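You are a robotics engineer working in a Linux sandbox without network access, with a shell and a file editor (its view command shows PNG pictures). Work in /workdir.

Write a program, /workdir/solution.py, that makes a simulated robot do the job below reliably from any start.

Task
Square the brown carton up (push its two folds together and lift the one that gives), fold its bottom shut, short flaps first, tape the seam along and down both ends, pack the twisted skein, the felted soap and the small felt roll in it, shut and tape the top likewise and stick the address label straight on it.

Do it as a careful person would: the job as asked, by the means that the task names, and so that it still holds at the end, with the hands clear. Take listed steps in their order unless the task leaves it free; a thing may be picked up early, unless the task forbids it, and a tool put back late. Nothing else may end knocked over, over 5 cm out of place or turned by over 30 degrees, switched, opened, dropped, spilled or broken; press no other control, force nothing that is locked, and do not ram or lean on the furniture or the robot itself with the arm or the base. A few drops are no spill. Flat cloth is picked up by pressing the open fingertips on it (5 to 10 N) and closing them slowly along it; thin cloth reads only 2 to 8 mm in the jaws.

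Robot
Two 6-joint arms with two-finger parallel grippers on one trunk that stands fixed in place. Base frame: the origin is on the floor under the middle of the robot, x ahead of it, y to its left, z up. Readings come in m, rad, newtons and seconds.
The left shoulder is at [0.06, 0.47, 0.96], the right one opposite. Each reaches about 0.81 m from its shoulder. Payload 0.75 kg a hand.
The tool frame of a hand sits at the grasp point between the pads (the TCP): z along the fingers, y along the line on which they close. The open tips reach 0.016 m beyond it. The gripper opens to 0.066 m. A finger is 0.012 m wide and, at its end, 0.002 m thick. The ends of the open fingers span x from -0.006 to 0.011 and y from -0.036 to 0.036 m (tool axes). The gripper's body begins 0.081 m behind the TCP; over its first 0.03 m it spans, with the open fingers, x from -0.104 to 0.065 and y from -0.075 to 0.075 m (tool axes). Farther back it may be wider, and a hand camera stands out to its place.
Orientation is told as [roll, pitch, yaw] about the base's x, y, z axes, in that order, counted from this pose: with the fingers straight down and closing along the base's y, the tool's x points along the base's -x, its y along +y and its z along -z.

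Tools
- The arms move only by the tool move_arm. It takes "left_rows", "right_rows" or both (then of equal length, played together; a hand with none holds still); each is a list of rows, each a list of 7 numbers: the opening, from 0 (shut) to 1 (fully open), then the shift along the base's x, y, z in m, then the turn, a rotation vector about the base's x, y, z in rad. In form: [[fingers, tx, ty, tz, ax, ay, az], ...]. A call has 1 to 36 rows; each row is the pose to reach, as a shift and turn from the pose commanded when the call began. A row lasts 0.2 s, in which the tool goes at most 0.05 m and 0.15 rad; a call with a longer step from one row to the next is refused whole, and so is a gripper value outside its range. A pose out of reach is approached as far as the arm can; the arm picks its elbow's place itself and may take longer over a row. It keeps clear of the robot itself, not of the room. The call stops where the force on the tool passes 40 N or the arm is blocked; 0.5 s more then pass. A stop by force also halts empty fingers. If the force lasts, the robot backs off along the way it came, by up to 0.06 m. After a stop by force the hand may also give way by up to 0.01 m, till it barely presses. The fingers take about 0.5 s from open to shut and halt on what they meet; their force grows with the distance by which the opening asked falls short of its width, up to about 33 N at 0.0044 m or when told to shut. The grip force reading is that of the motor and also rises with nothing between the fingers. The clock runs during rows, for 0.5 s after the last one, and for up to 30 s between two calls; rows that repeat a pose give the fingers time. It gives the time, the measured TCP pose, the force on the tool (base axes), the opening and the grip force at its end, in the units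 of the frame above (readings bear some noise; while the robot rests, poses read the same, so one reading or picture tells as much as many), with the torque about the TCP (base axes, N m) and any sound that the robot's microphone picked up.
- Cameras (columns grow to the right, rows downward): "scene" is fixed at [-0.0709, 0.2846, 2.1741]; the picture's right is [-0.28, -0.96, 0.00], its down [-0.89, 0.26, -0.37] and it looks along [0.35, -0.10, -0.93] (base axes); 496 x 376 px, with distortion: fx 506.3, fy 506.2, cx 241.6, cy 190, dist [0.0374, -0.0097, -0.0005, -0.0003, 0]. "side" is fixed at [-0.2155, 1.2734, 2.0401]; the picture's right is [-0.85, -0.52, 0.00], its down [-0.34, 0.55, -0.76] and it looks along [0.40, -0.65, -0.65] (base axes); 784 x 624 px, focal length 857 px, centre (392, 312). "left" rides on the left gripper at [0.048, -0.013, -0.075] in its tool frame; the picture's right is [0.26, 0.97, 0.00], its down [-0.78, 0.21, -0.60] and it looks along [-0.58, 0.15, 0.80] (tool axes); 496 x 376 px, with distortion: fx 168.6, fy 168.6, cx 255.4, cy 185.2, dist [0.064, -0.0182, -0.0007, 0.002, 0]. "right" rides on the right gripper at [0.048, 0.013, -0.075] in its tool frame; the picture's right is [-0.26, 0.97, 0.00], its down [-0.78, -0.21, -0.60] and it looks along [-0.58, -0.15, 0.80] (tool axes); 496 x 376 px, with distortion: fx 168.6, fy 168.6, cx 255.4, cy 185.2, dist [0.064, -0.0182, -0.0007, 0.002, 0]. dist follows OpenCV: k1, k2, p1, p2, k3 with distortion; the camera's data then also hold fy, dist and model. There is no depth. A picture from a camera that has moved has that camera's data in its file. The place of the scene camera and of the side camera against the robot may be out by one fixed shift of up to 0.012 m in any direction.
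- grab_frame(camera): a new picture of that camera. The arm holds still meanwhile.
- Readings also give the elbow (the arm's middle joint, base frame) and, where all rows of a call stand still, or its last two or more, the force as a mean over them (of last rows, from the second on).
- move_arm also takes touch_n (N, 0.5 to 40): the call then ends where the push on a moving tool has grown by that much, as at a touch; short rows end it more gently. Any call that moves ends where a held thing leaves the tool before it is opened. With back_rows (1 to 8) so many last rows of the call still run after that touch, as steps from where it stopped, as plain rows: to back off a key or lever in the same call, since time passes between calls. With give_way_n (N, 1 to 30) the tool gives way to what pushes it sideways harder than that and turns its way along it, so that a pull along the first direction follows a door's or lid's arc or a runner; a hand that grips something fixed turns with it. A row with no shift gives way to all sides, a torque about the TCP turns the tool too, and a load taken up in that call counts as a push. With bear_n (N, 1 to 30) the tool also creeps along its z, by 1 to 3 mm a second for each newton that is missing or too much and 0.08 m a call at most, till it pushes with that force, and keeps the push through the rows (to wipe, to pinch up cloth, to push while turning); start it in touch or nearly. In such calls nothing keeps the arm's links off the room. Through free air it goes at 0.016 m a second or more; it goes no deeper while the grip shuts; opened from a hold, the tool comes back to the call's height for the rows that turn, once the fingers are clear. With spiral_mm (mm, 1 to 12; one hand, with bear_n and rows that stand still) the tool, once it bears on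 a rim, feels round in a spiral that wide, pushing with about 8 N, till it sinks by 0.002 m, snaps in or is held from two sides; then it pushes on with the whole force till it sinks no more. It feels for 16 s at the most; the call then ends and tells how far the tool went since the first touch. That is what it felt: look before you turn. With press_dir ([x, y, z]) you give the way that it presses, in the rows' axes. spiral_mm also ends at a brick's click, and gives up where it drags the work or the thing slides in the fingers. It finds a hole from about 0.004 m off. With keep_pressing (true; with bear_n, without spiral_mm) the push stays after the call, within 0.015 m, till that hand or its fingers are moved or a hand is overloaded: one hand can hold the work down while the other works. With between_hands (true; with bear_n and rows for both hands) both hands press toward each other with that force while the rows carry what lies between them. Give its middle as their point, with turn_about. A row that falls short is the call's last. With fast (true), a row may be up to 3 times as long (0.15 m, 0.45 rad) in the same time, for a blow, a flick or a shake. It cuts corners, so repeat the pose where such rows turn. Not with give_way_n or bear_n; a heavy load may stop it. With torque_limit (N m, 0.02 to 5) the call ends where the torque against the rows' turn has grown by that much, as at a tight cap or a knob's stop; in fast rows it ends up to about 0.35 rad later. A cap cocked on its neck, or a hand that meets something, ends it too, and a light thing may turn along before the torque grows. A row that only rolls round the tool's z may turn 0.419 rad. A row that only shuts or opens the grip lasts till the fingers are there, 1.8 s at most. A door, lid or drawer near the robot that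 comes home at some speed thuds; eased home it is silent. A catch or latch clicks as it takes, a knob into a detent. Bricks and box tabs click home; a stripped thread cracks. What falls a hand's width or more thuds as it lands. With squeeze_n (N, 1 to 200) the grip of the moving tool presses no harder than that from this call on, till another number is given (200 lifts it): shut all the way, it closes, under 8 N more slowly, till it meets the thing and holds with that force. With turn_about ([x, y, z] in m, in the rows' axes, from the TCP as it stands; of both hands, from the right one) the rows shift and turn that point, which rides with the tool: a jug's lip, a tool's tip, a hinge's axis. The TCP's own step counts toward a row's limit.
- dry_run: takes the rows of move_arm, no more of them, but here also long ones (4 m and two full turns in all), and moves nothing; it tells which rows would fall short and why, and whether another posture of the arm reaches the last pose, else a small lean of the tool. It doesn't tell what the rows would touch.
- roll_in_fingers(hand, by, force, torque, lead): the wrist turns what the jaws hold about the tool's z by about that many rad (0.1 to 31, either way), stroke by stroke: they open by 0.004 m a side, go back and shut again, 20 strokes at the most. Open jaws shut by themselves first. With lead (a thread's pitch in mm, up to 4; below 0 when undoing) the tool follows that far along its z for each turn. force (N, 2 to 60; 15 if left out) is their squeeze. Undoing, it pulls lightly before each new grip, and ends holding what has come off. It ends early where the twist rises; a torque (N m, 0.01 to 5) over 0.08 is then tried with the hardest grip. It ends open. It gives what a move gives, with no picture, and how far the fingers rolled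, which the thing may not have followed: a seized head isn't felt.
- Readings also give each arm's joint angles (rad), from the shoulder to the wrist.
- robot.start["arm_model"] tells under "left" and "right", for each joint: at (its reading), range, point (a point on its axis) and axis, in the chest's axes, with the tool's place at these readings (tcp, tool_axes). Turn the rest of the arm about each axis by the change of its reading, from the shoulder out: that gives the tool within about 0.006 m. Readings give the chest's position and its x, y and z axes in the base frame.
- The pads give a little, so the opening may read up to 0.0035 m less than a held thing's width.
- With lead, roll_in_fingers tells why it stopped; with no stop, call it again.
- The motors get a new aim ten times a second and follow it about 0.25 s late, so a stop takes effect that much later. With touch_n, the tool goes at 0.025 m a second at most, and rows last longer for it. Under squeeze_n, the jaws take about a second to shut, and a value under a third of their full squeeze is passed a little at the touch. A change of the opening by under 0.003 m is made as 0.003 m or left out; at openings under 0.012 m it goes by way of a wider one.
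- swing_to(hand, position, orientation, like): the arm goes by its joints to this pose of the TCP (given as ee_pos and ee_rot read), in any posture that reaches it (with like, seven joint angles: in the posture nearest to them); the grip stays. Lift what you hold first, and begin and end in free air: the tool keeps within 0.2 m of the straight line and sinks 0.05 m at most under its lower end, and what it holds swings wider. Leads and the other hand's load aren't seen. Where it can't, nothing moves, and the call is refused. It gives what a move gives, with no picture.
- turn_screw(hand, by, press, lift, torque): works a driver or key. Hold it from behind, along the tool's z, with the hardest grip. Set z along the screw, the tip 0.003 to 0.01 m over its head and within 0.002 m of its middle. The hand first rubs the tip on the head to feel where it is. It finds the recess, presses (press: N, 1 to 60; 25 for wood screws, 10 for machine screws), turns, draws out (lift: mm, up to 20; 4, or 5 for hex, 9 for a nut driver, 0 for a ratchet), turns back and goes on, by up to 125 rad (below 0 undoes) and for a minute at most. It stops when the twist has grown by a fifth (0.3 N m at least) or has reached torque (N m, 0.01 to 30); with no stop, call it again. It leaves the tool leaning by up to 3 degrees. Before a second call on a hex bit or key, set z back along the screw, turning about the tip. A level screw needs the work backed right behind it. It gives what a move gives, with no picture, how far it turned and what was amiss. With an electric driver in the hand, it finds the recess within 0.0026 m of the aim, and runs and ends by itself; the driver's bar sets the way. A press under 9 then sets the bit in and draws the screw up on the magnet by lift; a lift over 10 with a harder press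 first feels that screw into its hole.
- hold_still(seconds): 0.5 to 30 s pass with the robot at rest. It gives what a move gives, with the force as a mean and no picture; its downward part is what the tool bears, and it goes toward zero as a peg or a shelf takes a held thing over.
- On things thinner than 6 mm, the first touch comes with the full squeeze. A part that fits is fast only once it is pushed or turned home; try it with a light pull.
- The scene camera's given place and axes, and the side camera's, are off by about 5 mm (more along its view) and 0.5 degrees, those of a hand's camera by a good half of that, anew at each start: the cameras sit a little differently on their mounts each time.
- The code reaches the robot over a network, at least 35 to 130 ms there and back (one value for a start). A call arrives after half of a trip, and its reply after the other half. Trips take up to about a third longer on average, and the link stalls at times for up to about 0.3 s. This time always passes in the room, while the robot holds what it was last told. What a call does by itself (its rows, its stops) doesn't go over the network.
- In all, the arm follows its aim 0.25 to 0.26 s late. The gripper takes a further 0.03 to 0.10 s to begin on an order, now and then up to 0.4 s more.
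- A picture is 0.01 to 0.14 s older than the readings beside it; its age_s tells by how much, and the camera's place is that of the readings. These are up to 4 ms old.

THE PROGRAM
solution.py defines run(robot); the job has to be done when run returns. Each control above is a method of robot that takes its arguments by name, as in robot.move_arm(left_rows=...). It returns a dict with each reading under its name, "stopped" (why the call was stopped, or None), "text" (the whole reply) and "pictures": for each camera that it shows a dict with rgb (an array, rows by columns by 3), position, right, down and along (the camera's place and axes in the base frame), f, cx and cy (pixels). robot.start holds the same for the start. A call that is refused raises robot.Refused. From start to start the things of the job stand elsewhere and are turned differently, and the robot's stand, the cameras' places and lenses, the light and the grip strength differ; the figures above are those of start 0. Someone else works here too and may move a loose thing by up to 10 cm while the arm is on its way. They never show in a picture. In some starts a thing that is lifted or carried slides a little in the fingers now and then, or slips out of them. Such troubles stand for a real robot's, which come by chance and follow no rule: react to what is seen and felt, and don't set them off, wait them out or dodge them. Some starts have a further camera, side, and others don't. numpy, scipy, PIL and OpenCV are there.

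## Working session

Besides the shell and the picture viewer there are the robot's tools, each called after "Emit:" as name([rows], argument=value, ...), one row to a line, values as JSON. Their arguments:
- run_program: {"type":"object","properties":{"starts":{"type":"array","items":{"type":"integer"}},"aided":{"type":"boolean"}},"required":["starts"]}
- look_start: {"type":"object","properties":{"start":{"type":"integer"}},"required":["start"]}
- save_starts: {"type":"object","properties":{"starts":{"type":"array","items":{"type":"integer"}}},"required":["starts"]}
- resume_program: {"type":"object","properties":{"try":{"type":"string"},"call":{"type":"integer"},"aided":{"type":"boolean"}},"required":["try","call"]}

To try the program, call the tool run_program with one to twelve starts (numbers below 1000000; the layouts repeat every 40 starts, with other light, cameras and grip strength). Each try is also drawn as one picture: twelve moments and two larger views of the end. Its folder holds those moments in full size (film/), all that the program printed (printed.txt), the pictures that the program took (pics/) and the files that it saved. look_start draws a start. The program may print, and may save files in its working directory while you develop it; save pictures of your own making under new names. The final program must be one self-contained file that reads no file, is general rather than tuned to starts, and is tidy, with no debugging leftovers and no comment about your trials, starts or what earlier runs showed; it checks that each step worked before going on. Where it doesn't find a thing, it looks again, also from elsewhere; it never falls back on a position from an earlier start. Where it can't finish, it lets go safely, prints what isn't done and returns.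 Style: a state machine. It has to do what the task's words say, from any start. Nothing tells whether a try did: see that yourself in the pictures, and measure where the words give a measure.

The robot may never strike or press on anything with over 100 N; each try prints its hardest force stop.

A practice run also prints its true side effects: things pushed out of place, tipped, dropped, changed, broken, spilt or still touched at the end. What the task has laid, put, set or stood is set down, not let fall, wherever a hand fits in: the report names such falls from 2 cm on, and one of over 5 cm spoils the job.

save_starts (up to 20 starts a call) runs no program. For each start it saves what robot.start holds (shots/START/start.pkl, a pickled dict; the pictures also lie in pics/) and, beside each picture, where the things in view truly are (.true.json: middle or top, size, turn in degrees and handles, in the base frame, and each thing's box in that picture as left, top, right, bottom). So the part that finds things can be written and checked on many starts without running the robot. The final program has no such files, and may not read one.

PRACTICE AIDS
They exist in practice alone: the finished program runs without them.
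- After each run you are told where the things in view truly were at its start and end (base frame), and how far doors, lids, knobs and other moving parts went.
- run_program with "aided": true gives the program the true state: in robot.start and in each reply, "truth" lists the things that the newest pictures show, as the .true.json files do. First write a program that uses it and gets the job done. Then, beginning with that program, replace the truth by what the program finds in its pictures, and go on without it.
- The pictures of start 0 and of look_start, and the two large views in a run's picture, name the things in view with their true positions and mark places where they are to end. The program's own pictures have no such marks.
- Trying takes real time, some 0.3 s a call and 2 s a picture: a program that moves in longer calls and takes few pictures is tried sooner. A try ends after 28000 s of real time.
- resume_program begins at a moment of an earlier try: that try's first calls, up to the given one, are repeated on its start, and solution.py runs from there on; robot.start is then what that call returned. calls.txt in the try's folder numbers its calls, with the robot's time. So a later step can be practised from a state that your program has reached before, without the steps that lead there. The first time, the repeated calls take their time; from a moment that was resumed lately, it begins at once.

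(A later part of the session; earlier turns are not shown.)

```bash
cd /workdir && wc dev/src/*.py && cat dev/src/a_base.py
```

```text
   523   3005  23526 dev/src/a_base.py
   538   3913  30233 dev/src/b_eyes.py
  1017   7173  56414 dev/src/c_job.py
     6     14    115 dev/src/d_run.py
    16    131    984 dev/src/t1.py
    23    212   1443 dev/src/x1.py
    17    110    809 dev/src/x2.py
     9     44    333 dev/src/x3.py
   190   1457  11792 dev/src/z_dbg.py
  2339  16059 125649 total
"""Squares, tapes, packs, shuts and labels a carton with two arms.

Lengths are in metres, forces in newtons and angles in degrees, except joint angles and rotation vectors (rad).
"""
import collections
import contextlib
import functools
import itertools
import math
import re

import cv2
import numpy as np
from scipy.optimize import least_squares
from scipy.spatial.transform import Rotation

X, Y, Z = np.eye(3)
NONE = np.zeros(3)
DOWN = np.diag([-1.0, 1.0, -1.0])
TIP, JAWS = 0.016, 0.066
TABLE = 0.74
LONG, SHORT, HIGH, FLAP, BOARD = 0.21, 0.14, 0.101, 0.07, 0.0035


class Trouble(Exception):
    """A step cannot be finished."""


class Stopped(Trouble):
    """The robot ended a motion early."""


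# ---------------------------------------------------------------- geometry

def vec(*a):
    return np.array(a, float)


def norm(v):
    return math.sqrt(np.dot(v, v))


def unit(v):
    return np.asarray(v, float) / norm(v)


def units(v):
    return v / (np.linalg.norm(v, axis=-1, keepdims=True) + 1e-12)


def sin(degrees):
    return math.sin(math.radians(degrees))


def cos(degrees):
    return math.cos(math.radians(degrees))


def ramp(x, x0, x1, y0, y1):
    return float(np.interp(x, [x0, x1], [y0, y1]))


def turn(rv):
    return cv2.Rodrigues(np.asarray(rv, float))[0]


def rot(axis, degrees):
    return turn(unit(axis) * math.radians(degrees))


def rotvec(R):
    return Rotation.from_matrix(R).as_rotvec()


def heading(degrees):
    return vec(cos(degrees), sin(degrees), 0)


def azimuth(v):
    return math.degrees(math.atan2(v[1], v[0]))


def wrap(angle, period=360.0):
    return (angle + period / 2) % period - period / 2


def level(p, z=TABLE):
    return vec(p[0], p[1], z)


def lean(toward, tilt, roll=0.0):
    """Tool axes with the fingers tilted from straight down toward a heading, then rolled."""
    return rot(Z, toward) @ rot(Y, -tilt) @ DOWN @ rot(Z, roll)


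def tip_at(point, R, grip=None, push=None):
    """A way point that puts the middle between the fingertips at a point."""
    return point - TIP * R[:, 2], R, grip, push


def block(middle, yaw, size):
    """An obstacle: middle, axes and half sizes."""
    return np.asarray(middle, float), rot(Z, yaw), np.asarray(size, float) / 2


def between(low, high):
    return block(np.add(low, high) / 2, 0, np.subtract(high, low))


def depths(balls, blocks):
    """How deep the balls (rows of x, y, z, radius) reach into each of the blocks."""
    found = []
    for middle, axes, half in blocks:
        out = np.abs((balls[:, :3] - middle) @ axes) - half
        gap = np.linalg.norm(np.maximum(out, 0), axis=1) + np.minimum(out.max(axis=1), 0) - balls[:, 3]
        found.append(max(0.0, -gap.min()))
    return np.array(found)


def overlap(balls, blocks):
    return depths(balls, blocks).max(initial=0.0)


# ---------------------------------------------------------------- arms

class Arm:
    """Kinematics, corrected readings and the running command of one arm."""

    JOINTS = [0, 1, 3, 4, 5, 6]
    FRICTION = vec(0.0018, 0.0104, 0.0068, 0.0039, 0.0031, 0.0031)
    SAG = vec(0.0, 0.0375, 0.0174, 0.006, 0.051, 0.0)
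    GIVE = 1 / vec(70, 250, 230, 80, 150, 80)
    BODY = np.array([[0, y, -0.095, 0.02] for y in (-0.06, -0.03, 0, 0.03, 0.06)]
                    + [[0, 0, z, 0.042] for z in (-0.125, -0.16, -0.2)]
                    + [[0.05, 0, -0.088, 0.018], [-0.06, 0, -0.115, 0.028], [-0.095, 0, -0.112, 0.028]])

    def __init__(self, name, start):
        self.name, self.side = name, 1 if name == "left" else -1
        model, chest = start["arm_model"][name], np.array(start["chest position"])
        self.q0 = np.array(model["at"])[self.JOINTS]
        self.range = np.array(model["range"])[self.JOINTS]
        self.points = np.array(model["point"])[self.JOINTS] + chest
        self.axes = np.array([unit(model["axis"][k]) for k in self.JOINTS])
        self.p0 = np.array(model["tcp"]) + chest
        self.R0 = Rotation.from_matrix(np.array(model["tool_axes"]).T).as_matrix()
        tcp, _, points, axes = self.fk(np.zeros(6))
        self.shoulder, self.upper = points[1], points[2] - points[1]
        self.fore, self.hand = norm(points[4] - points[2]), norm(tcp - points[4])
        self.signs = np.sign(axes.sum(axis=1))
        self.offset, self.shift = np.zeros(6), np.zeros(3)
        self.grip, self.drag, self.push, self.load = 1.0, np.zeros(6), NONE, np.zeros((0, 4))
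        self.holds = None
        self.read(start)
        self.adopt()
        self.cmd = self.command(self.p, self.R, self.q)

    def read(self, reply):
        self.raw = (np.array(reply[self.name + "_ee_pos"], float),
                    Rotation.from_euler("xyz", reply[self.name + "_ee_rot"]).as_matrix() @ DOWN,
                    np.array(reply[self.name + "_joint angles"], float)[self.JOINTS])
        self.force = np.array(reply[self.name + "_force"], float)
        self.width = reply[self.name + "_width"]
        self.correct()

    def correct(self):
        """The true pose: the joints stand off their readings by fixed amounts."""
        p, R, q = self.raw
        self.q = q + self.offset
        (p0, R0), (p1, R1) = self.fk(q)[:2], self.fk(self.q)[:2]
        self.p, self.R = p + p1 - p0 + self.shift, R1 @ R0.T @ R

    def adopt(self):
        """Take the measured pose as the aim."""
        self.aim, self.aim_q = (self.p.copy(), self.R.copy()), self.q.copy()

    @property
    def tip(self):
        return self.p + TIP * self.R[:, 2]

    @property
    def miss(self):
        return norm(self.p - self.aim[0]) + 0.05 * norm(rotvec(self.R @ self.aim[1].T))

    def fk(self, q):
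        R, t, points, axes = np.eye(3), NONE, np.empty((6, 3)), np.empty((6, 3))
        for k in range(6):
            points[k], axes[k] = R @ self.points[k] + t, R @ self.axes[k]
            R = R @ turn(self.axes[k] * (q[k] - self.q0[k]))
            t = points[k] - R @ self.points[k]
        return R @ self.p0 + t, R @ self.R0, points, axes

    def pose(self, q):
        p, R = self.fk(q)[:2]
        return p + self.shift, R

    def postures(self, p, R):
        """Both sets of joint angles that give this pose, and how far the wrist is beyond full stretch."""
        reach = p - self.shift - self.hand * R[:, 2] - self.shoulder
        upper, fore = norm(self.upper), self.fore
        beyond = norm(reach) - 0.982 * (upper + fore)
        span = norm(reach) - max(beyond, 0.0)
        bend = math.acos(max(-1.0, (span ** 2 - upper ** 2 - fore ** 2) / (2 * upper * fore)))
        slope = math.acos(reach[2] / norm(reach)) - math.atan2(fore * math.sin(bend), upper + fore * math.cos(bend))
        waist, crank = math.atan2(reach[1], reach[0]), math.atan2(self.upper[0], self.upper[2])
        M = turn(-Y * (slope + bend)) @ turn(-Z * waist) @ R
        roll, spin = math.atan2(M[1, 2], M[0, 2]), math.atan2(M[2, 1], -M[2, 0])
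        pitch = math.atan2(math.hypot(M[0, 2], M[1, 2]), M[2, 2])
        both = [vec(waist, slope - crank, bend + crank, roll + k * math.pi, pitch * (1 - 2 * k), spin + k * math.pi)
                for k in (0, 1)]
        return [wrap(q * self.signs, 2 * math.pi) for q in both], beyond

    def droop(self, p, R):
        """The shoulder's angle at this pose."""
        return self.postures(p, R)[0][0][1]

    def follow(self, p, R, near):
        """The posture nearest to a given one, whatever the joints' ranges."""
        both, beyond = self.postures(p, R)
        return near + min((wrap(q - near, 2 * math.pi) for q in both), key=norm), beyond

    def room(self, q):
        """How far each joint is from the end of its range."""
        return np.minimum(q - self.offset - self.range[:, 0], self.range[:, 1] - q + self.offset)

    def ik(self, p, R, near=None):
        """The posture for a pose, and by how much it fails to give it."""
        q, beyond = self.follow(p, R, self.aim_q if near is None else near)
        inside = np.clip(q, *(self.range.T + self.offset))
        return inside, max(beyond, 0.0) + 0.2 * norm(q - inside)

    def command(self, p, R, q):
        """The pose to ask for, so that the soft joints come to rest at p, R."""
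        at, axes_now, points, axes = self.fk(q)
        lever = np.cross(axes, at - 0.1 * axes_now[:, 2] - points) @ Z
        dq = self.drag + self.SAG * lever + self.GIVE * (np.cross(axes, at - points) @ self.push) - self.offset
        there, axes_there = self.fk(q + dq)[:2]
        return p - self.shift + there - at, axes_there @ axes_now.T @ R

    def row(self, p, R, gain):
        """Advance the aim to p, R and give the pose to ask for."""
        q, miss = self.ik(p, R)
        if miss > 0.002:
            p, R = self.pose(q)
        self.drag = np.clip(self.drag + gain * (q - self.aim_q), -self.FRICTION, self.FRICTION)
        self.aim, self.aim_q = (p, R), q
        return self.command(p, R, q)

    def halt(self, row, reset):
        """A stop leaves the command on the row's line as far along as the tool got, or resets it to hold the tool there."""
        (p0, _), (p1, R1) = row
        along = unit(p1 - p0) if norm(p1 - p0) > 1e-5 else NONE
        self.push = NONE
        self.adopt()
        self.cmd = p0 + along * np.clip(np.dot(self.raw[0] - p0, along), 0.0, norm(p1 - p0)), R1
        if reset:
            self.cmd = self.command(self.p, self.R, self.q)

    def learn(self, gain):
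        """In free air, what the tool misses its aim by is put down to the command."""
        (p, R), (cp, cR) = self.aim, self.cmd
        self.cmd = cp + gain * (self.p - p), turn(gain * rotvec(self.R @ R.T)) @ cR

    def steer(self, axis, point=NONE):
        """Likewise, but only along one axis and for a point that rides with the tool; the next move makes it good."""
        miss = 0.7 * np.dot(self.p + self.R @ point - self.aim[0] - self.aim[1] @ point, axis) * axis
        self.cmd, self.aim = ((p + miss, R) for p, R in (self.cmd, self.aim))
        self.aim_q = self.ik(*self.aim)[0]

    def balls(self, p, R, grip=None):
        """The hand as balls; with an opening also its fingers and what they hold."""
        local = self.BODY
        if grip is not None:
            fingers = [[0.002, k * (grip * JAWS / 2 + y), z, r] for k in (1, -1)
                       for y, z, r in ((0.002, 0.01, 0.007), (0.006, -0.012, 0.013), (0.012, -0.04, 0.022))]
            local = np.vstack([local, fingers, self.load])
        return np.column_stack([p + local[:, :3] @ R.T, local[:, 3]])

    def blocks(self):
        """The hand and forearm, where they are aimed, as obstacles for the other arm."""
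        p, R = self.aim
        points = self.fk(self.aim_q)[2]
        spans = [((-0.02, -0.077, -0.115), (0.02, 0.077, -0.076)), ((-0.12, -0.025, -0.14), (0.066, 0.025, -0.08)),
                 ((-0.04, -0.04, -0.24), (0.04, 0.04, -0.1)),
                 ((-0.02, -0.02 - self.grip * JAWS / 2, -0.08), (0.025, 0.02 + self.grip * JAWS / 2, -0.02))]
        hand = [(p + R @ np.add(low, high) / 2, R, np.subtract(high, low) / 2) for low, high in spans]
        return hand + [block(points[4] + (points[2] - points[4]) * k, 0, [0.07] * 3) for k in (0.2, 0.4, 0.6)]

    def rate(self, poses):
        """What it costs to lead the tool through these poses, and the best posture to begin in."""
        rated = []
        for first in self.postures(*poses[0][:2])[0]:
            q, worst, moved = first, 0.0, 0.3 * norm(first - self.aim_q) + 2 * (first[4] * self.aim_q[4] < 0) + 5 * (first[4] < 0)
            for p, R, *_ in poses:
                last, (q, beyond) = q, self.follow(p, R, q)
                tight = np.maximum(0.0, 0.2 - self.room(q))
                worst = max(worst, 100 * max(0.0, beyond) + 10 * max(0.0, beyond + 0.052) + 20 * np.dot(tight, tight)
                            + np.interp(abs(q[4]), [0, 0.25, 0.5], [1.7, 0.2, 0]))
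                moved += abs(q[3] - last[3])
            rated.append((worst + 0.1 * moved, first))
        return min(rated, key=lambda r: r[0])


class Hands:
    """Moves one arm or both through way points, each (position, axes, opening, push); None keeps a part."""

    PACE = vec(16, 16, 14, 9, 10, 9)

    def __init__(self, robot):
        self.robot, self.heard = robot, ""
        self.L, self.R = Arm("left", robot.start), Arm("right", robot.start)
        self.solid = {"table": [between((0.15, -1, 0), (1, 1, TABLE))],
                      "stand": [between((-0.5, -0.7, 0), (0.195, 0.7, 0.862))],
                      "shoulders": [block(arm.shoulder - 0.04 * Z, 0, (0.16, 0.16, 0.2)) for arm in (self.L, self.R)]}

    def other(self, arm):
        return self.R if arm is self.L else self.L

    @staticmethod
    def fill(ways, now, step, swing):
        """Cut the ways into rows of equal number.

        A shoulder starts to rise gently, and stays slow while its arm is stretched, or its strain would read as a blow.
        """
        rows, speed = {arm: [] for arm in ways}, 0.0
        for i in range(max(map(len, ways.values()))):
            goal = {}
            for arm, way in ways.items():
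                given = (*way[min(i, len(way) - 1)], None, None, None)
                goal[arm] = tuple(old if new is None else new for old, new in zip(now[arm], given))
            turns = {arm: rotvec(goal[arm][1] @ now[arm][1].T) for arm in ways}
            n = max(max(norm(goal[arm][0] - now[arm][0]) / step, norm(turns[arm]) / swing,
                        norm(goal[arm][3] - now[arm][3]) / 2.5) for arm in ways)
            rise = max(1e-9, *(arm.droop(*now[arm][:2]) - arm.droop(*goal[arm][:2]) for arm in ways))
            shares, fastest = [], ramp(max(arm.postures(*now[arm][:2])[1] for arm in ways), -0.06, -0.025, 0.09, 0.022)
            while sum(shares) < 1 - 1e-6:
                speed = min(rise / max(n, 1.0), speed + 0.012, fastest)
                shares.append(speed / rise)
            for arm in ways:
                (p, R, _, push), (target, _, grip, pushed) = now[arm], goal[arm]
                rows[arm] += [(p + (target - p) * k, turn(turns[arm] * k) @ R, grip, push + (pushed - push) * k)
                              for k in np.cumsum(shares) / sum(shares)]
            now = goal
        return rows

    def go(self, ways, step=0.03, swing=0.11, free=False, gain=5.0, **options):
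        """Raises Stopped where the robot ends the motion early. free: the hands end in free air."""
        ways = {arm: [way] if isinstance(way, tuple) else list(way) for arm, way in ways.items()}
        rows = self.fill(ways, {arm: (*arm.aim, arm.grip, arm.push) for arm in ways}, step, swing)
        done, total, moving = 0, len(next(iter(rows.values()))), list(ways)
        while done < total:
            asked, lists = {}, {}
            for arm in ways:
                asked[arm], lists[arm.name + "_rows"] = [arm.cmd], []
                for p, axes, arm.grip, arm.push in rows[arm][done:done + 36]:
                    (cp, cR), (lp, lR) = arm.row(p, axes, gain), asked[arm][-1]
                    shift, rv = cp - lp, rotvec(cR @ lR.T)
                    cp = lp + shift / max(1.0, norm(shift) / 0.049)
                    cR = turn(rv / max(1.0, norm(rv) / 0.147)) @ lR
                    asked[arm].append((cp, cR))
                    row = (arm.grip, *(cp - arm.cmd[0]), *rotvec(cR @ arm.cmd[1].T))
                    lists[arm.name + "_rows"].append([float(v) for v in row])
                arm.cmd = asked[arm][-1]
            reply = self.robot.move_arm(**lists, **options)
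            self.note(reply)
            short = re.search(r"\w+ hand out of reach.*", reply["text"])
            why = reply["stopped"] or short and max(arm.miss for arm in ways) > 0.012 and short.group()
            if not why:
                done += 36
                continue
            found = re.search(r"row (\d+)", why)
            played, idle = int(found.group(1)) if found else 1, self.other(next(iter(ways)))
            if idle not in ways:
                ways[idle] = rows[idle] = [(*idle.aim, idle.grip, idle.push)] * total
                asked[idle] = [idle.cmd] * (played + 1)
            for arm in ways:
                arm.halt(asked[arm][played - 1:played + 1], "measured one" in why)
                arm.grip = rows[arm][done + played - 1][2]
            if "left the tool" not in why or any(arm.holds and arm.name + " hand" in why for arm in ways):
                raise Stopped(why)
            done += min(played, total - done - 1)
        if free:
            for arm in moving:
                arm.learn(0.5)

    def note(self, reply):
        self.L.read(reply)
        self.R.read(reply)
        self.heard += "".join(re.findall(r"heard:(.*)", reply["text"]))

    def jaws(self, arms, grip, push=None):
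        """Open or shut the fingers where they stand; a hard squeeze may count as a block, and is then finished."""
        for arm in arms:
            arm.holds, arm.load = None, np.zeros((0, 4))
        for _ in range(2):
            with contextlib.suppress(Stopped):
                return self.go({arm: [(None, None, grip, push)] * 4 for arm in arms})

    def settle(self, *arms, within=0.0015):
        """Correct hands that are in free air till they rest at their aims."""
        for _ in range(3):
            off = [arm for arm in arms if arm.miss > within]
            if not off:
                return
            for arm in off:
                arm.learn(0.9)
                arm.aim_q = arm.ik(arm.p, arm.R)[0]
            self.go({arm: arm.aim for arm in off}, gain=12.0)

    def creep(self, goals, steps):
        """Move level in short steps, and correct the height after each."""
        starts = {arm: arm.aim[0] for arm in goals}
        for k in np.arange(1, steps + 1) / steps:
            self.go({arm: (level(starts[arm] + k * (p - starts[arm]), p[2]), *more) for arm, (p, *more) in goals.items()}, step=0.004)
            for arm in goals:
                arm.steer(Z)

    def lower(self, arm, depth):
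        """Go down in steps by at most this much, till the hand lags because something bears it."""
        lag = arm.p[2] - arm.aim[0][2]
        for _ in range(round(depth / 0.007)):
            self.go({arm: (arm.aim[0] - 0.007 * Z,)})
            if arm.p[2] - arm.aim[0][2] > lag + 0.005:
                return

    def obstacles(self, arm, ignore=()):
        found = [] if "hand" in ignore else self.other(arm).blocks()
        return found + [b for name, blocks in self.solid.items() if name not in ignore for b in blocks]

    def rate(self, arm, way, ignore=()):
        """What a way costs in reach, joint room and overlap of the hand's body with things."""
        poses = self.fill({arm: way}, {arm: (*way[0][:2], arm.grip, NONE)}, 0.05, 0.25)[arm]
        cost, first = arm.rate(poses)
        balls = np.vstack([arm.balls(p, R) for p, R, *_ in poses])
        return cost + 80 * overlap(balls, self.obstacles(arm, ignore)), first

    def choose(self, arm, options, way_for, ignore=()):
        """Of options (dislike, arguments for way_for), the arguments of the cheapest way, its posture and its cost."""
        best = None
        for dislike, *arguments in sorted(options, key=lambda o: o[0]):
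            if best and dislike >= best[2]:
                break
            cost, first = self.rate(arm, way_for(*arguments), ignore)
            if not best or dislike + cost < best[2]:
                best = arguments, first, dislike + cost
        return best

    def enter(self, arm, options, way_for, ignore=()):
        """Travel to the first point of the cheapest way and give its arguments."""
        arguments, first, _ = self.choose(arm, options, way_for, ignore)
        self.travel({arm: way_for(*arguments)[0]}, {arm: first})
        return arguments

    def route(self, arm, goal, q, grip):
        """Postures that lead to q with least overlap: directly, over higher points or by the arm's own side."""
        blocks, widest = self.obstacles(arm), max(grip, arm.grip)

        def raised(pose, near, up, back):
            return arm.ik(pose[0] + up * Z + back * unit(level(arm.shoulder - pose[0], 0)), pose[1], near)[0]

        def steps(stops, pace):
            out = []
            for a, b in zip([arm.aim_q] + stops, stops):
                n = max(1, math.ceil(np.abs((b - a) * pace).max()))
                out += [a + (b - a) * k / n for k in range(1, n + 1)]
            return out

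        def reach(postures):
            return depths(np.vstack([arm.balls(*arm.pose(s), widest) for s in postures]) + vec(0, 0, 0, 0.02), blocks)

        lifts = ((0.08, 0.0), (0.16, 0.06))
        starts = [[]] + [[raised(arm.aim, arm.aim_q, *lift)] for lift in lifts]
        ends = [[]] + [[raised(goal, q, *lift)] for lift in lifts]
        aside = np.r_[arm.ik(vec(0.3, 0.36 * arm.side, 1.1), lean(0, 20))[0][:3], (arm.aim_q + q)[3:] / 2]
        routes = [a + middle + b + [q] for middle in ([], [aside]) for a in starts for b in ends]
        best, unavoidable = None, reach([arm.aim_q, q])
        for stops in sorted(routes, key=lambda stops: len(steps(stops, self.PACE))):
            depth = (reach(steps(stops, self.PACE)) - unavoidable).max()
            if not best or depth < best[0] - 0.002:
                best = depth, stops
            if depth < 0.002:
                break
        return steps(best[1], self.PACE)

    def flip(self, arm, q):
        """Rows cannot lead the wrist through its straight position, but a swing by the joints can. Tells whether it did."""
        p, R = arm.command(*arm.pose(q), q)
        try:
            reply = self.robot.swing_to(hand=arm.name, position=p.tolist(), like=np.insert(q - arm.offset, 2, 0.0).tolist(),
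                                        orientation=Rotation.from_matrix(R @ DOWN).as_euler("xyz").tolist())
        except self.robot.Refused:
            return False
        self.note(reply)
        arm.aim, arm.aim_q, arm.cmd = arm.pose(q), q, (p, R)
        if reply["stopped"]:
            arm.halt([arm.cmd] * 2, True)
            raise Stopped(reply["stopped"])
        return True

    def flip_aside(self, arm):
        """Bend the wrist the other way high up on the arm's own side."""
        before = np.r_[arm.ik(vec(0.4, 0.4 * arm.side, 1.2), lean(0, 50))[0][:3], 0, 0.3 * np.sign(arm.aim_q[4]), 0]
        self.travel({arm: arm.pose(before)}, {arm: before})
        if not self.flip(arm, before * vec(1, 1, 1, 1, -1, 1)):
            raise Stopped(f"the {arm.name} wrist does not swing over")

    def travel(self, goals, postures=None):
        """Go by the joints to way points in free air."""
        ways = {}
        for arm, goal in goals.items():
            p, R, grip, push = (*goal, None, None)[:4]
            q = arm.ik(p, R, (postures or {}).get(arm, arm.rate([goal])[1]))[0]
            route = [arm.aim_q] + self.route(arm, goal, q, arm.grip if grip is None else grip)
            ways[arm] = [(*arm.pose(s), grip, push) for s in route]
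            if q[4] * arm.aim_q[4] < 0:
                bends = np.sign(q[4]) * np.array(route)[:, 4]
                before = max(np.flatnonzero(bends < -0.3), default=0)
                after = min(before + np.flatnonzero(bends[before:] > 0.3), default=len(route) - 1)
                self.go({arm: ways[arm][:before + 1]}, step=0.045, swing=0.14)
                if not self.flip(arm, route[after]):
                    self.flip_aside(arm)
                    return self.travel(goals, {**(postures or {}), arm: q})
                ways[arm] = ways[arm][after:]
        self.go(ways, step=0.045, swing=0.14, free=True)
```

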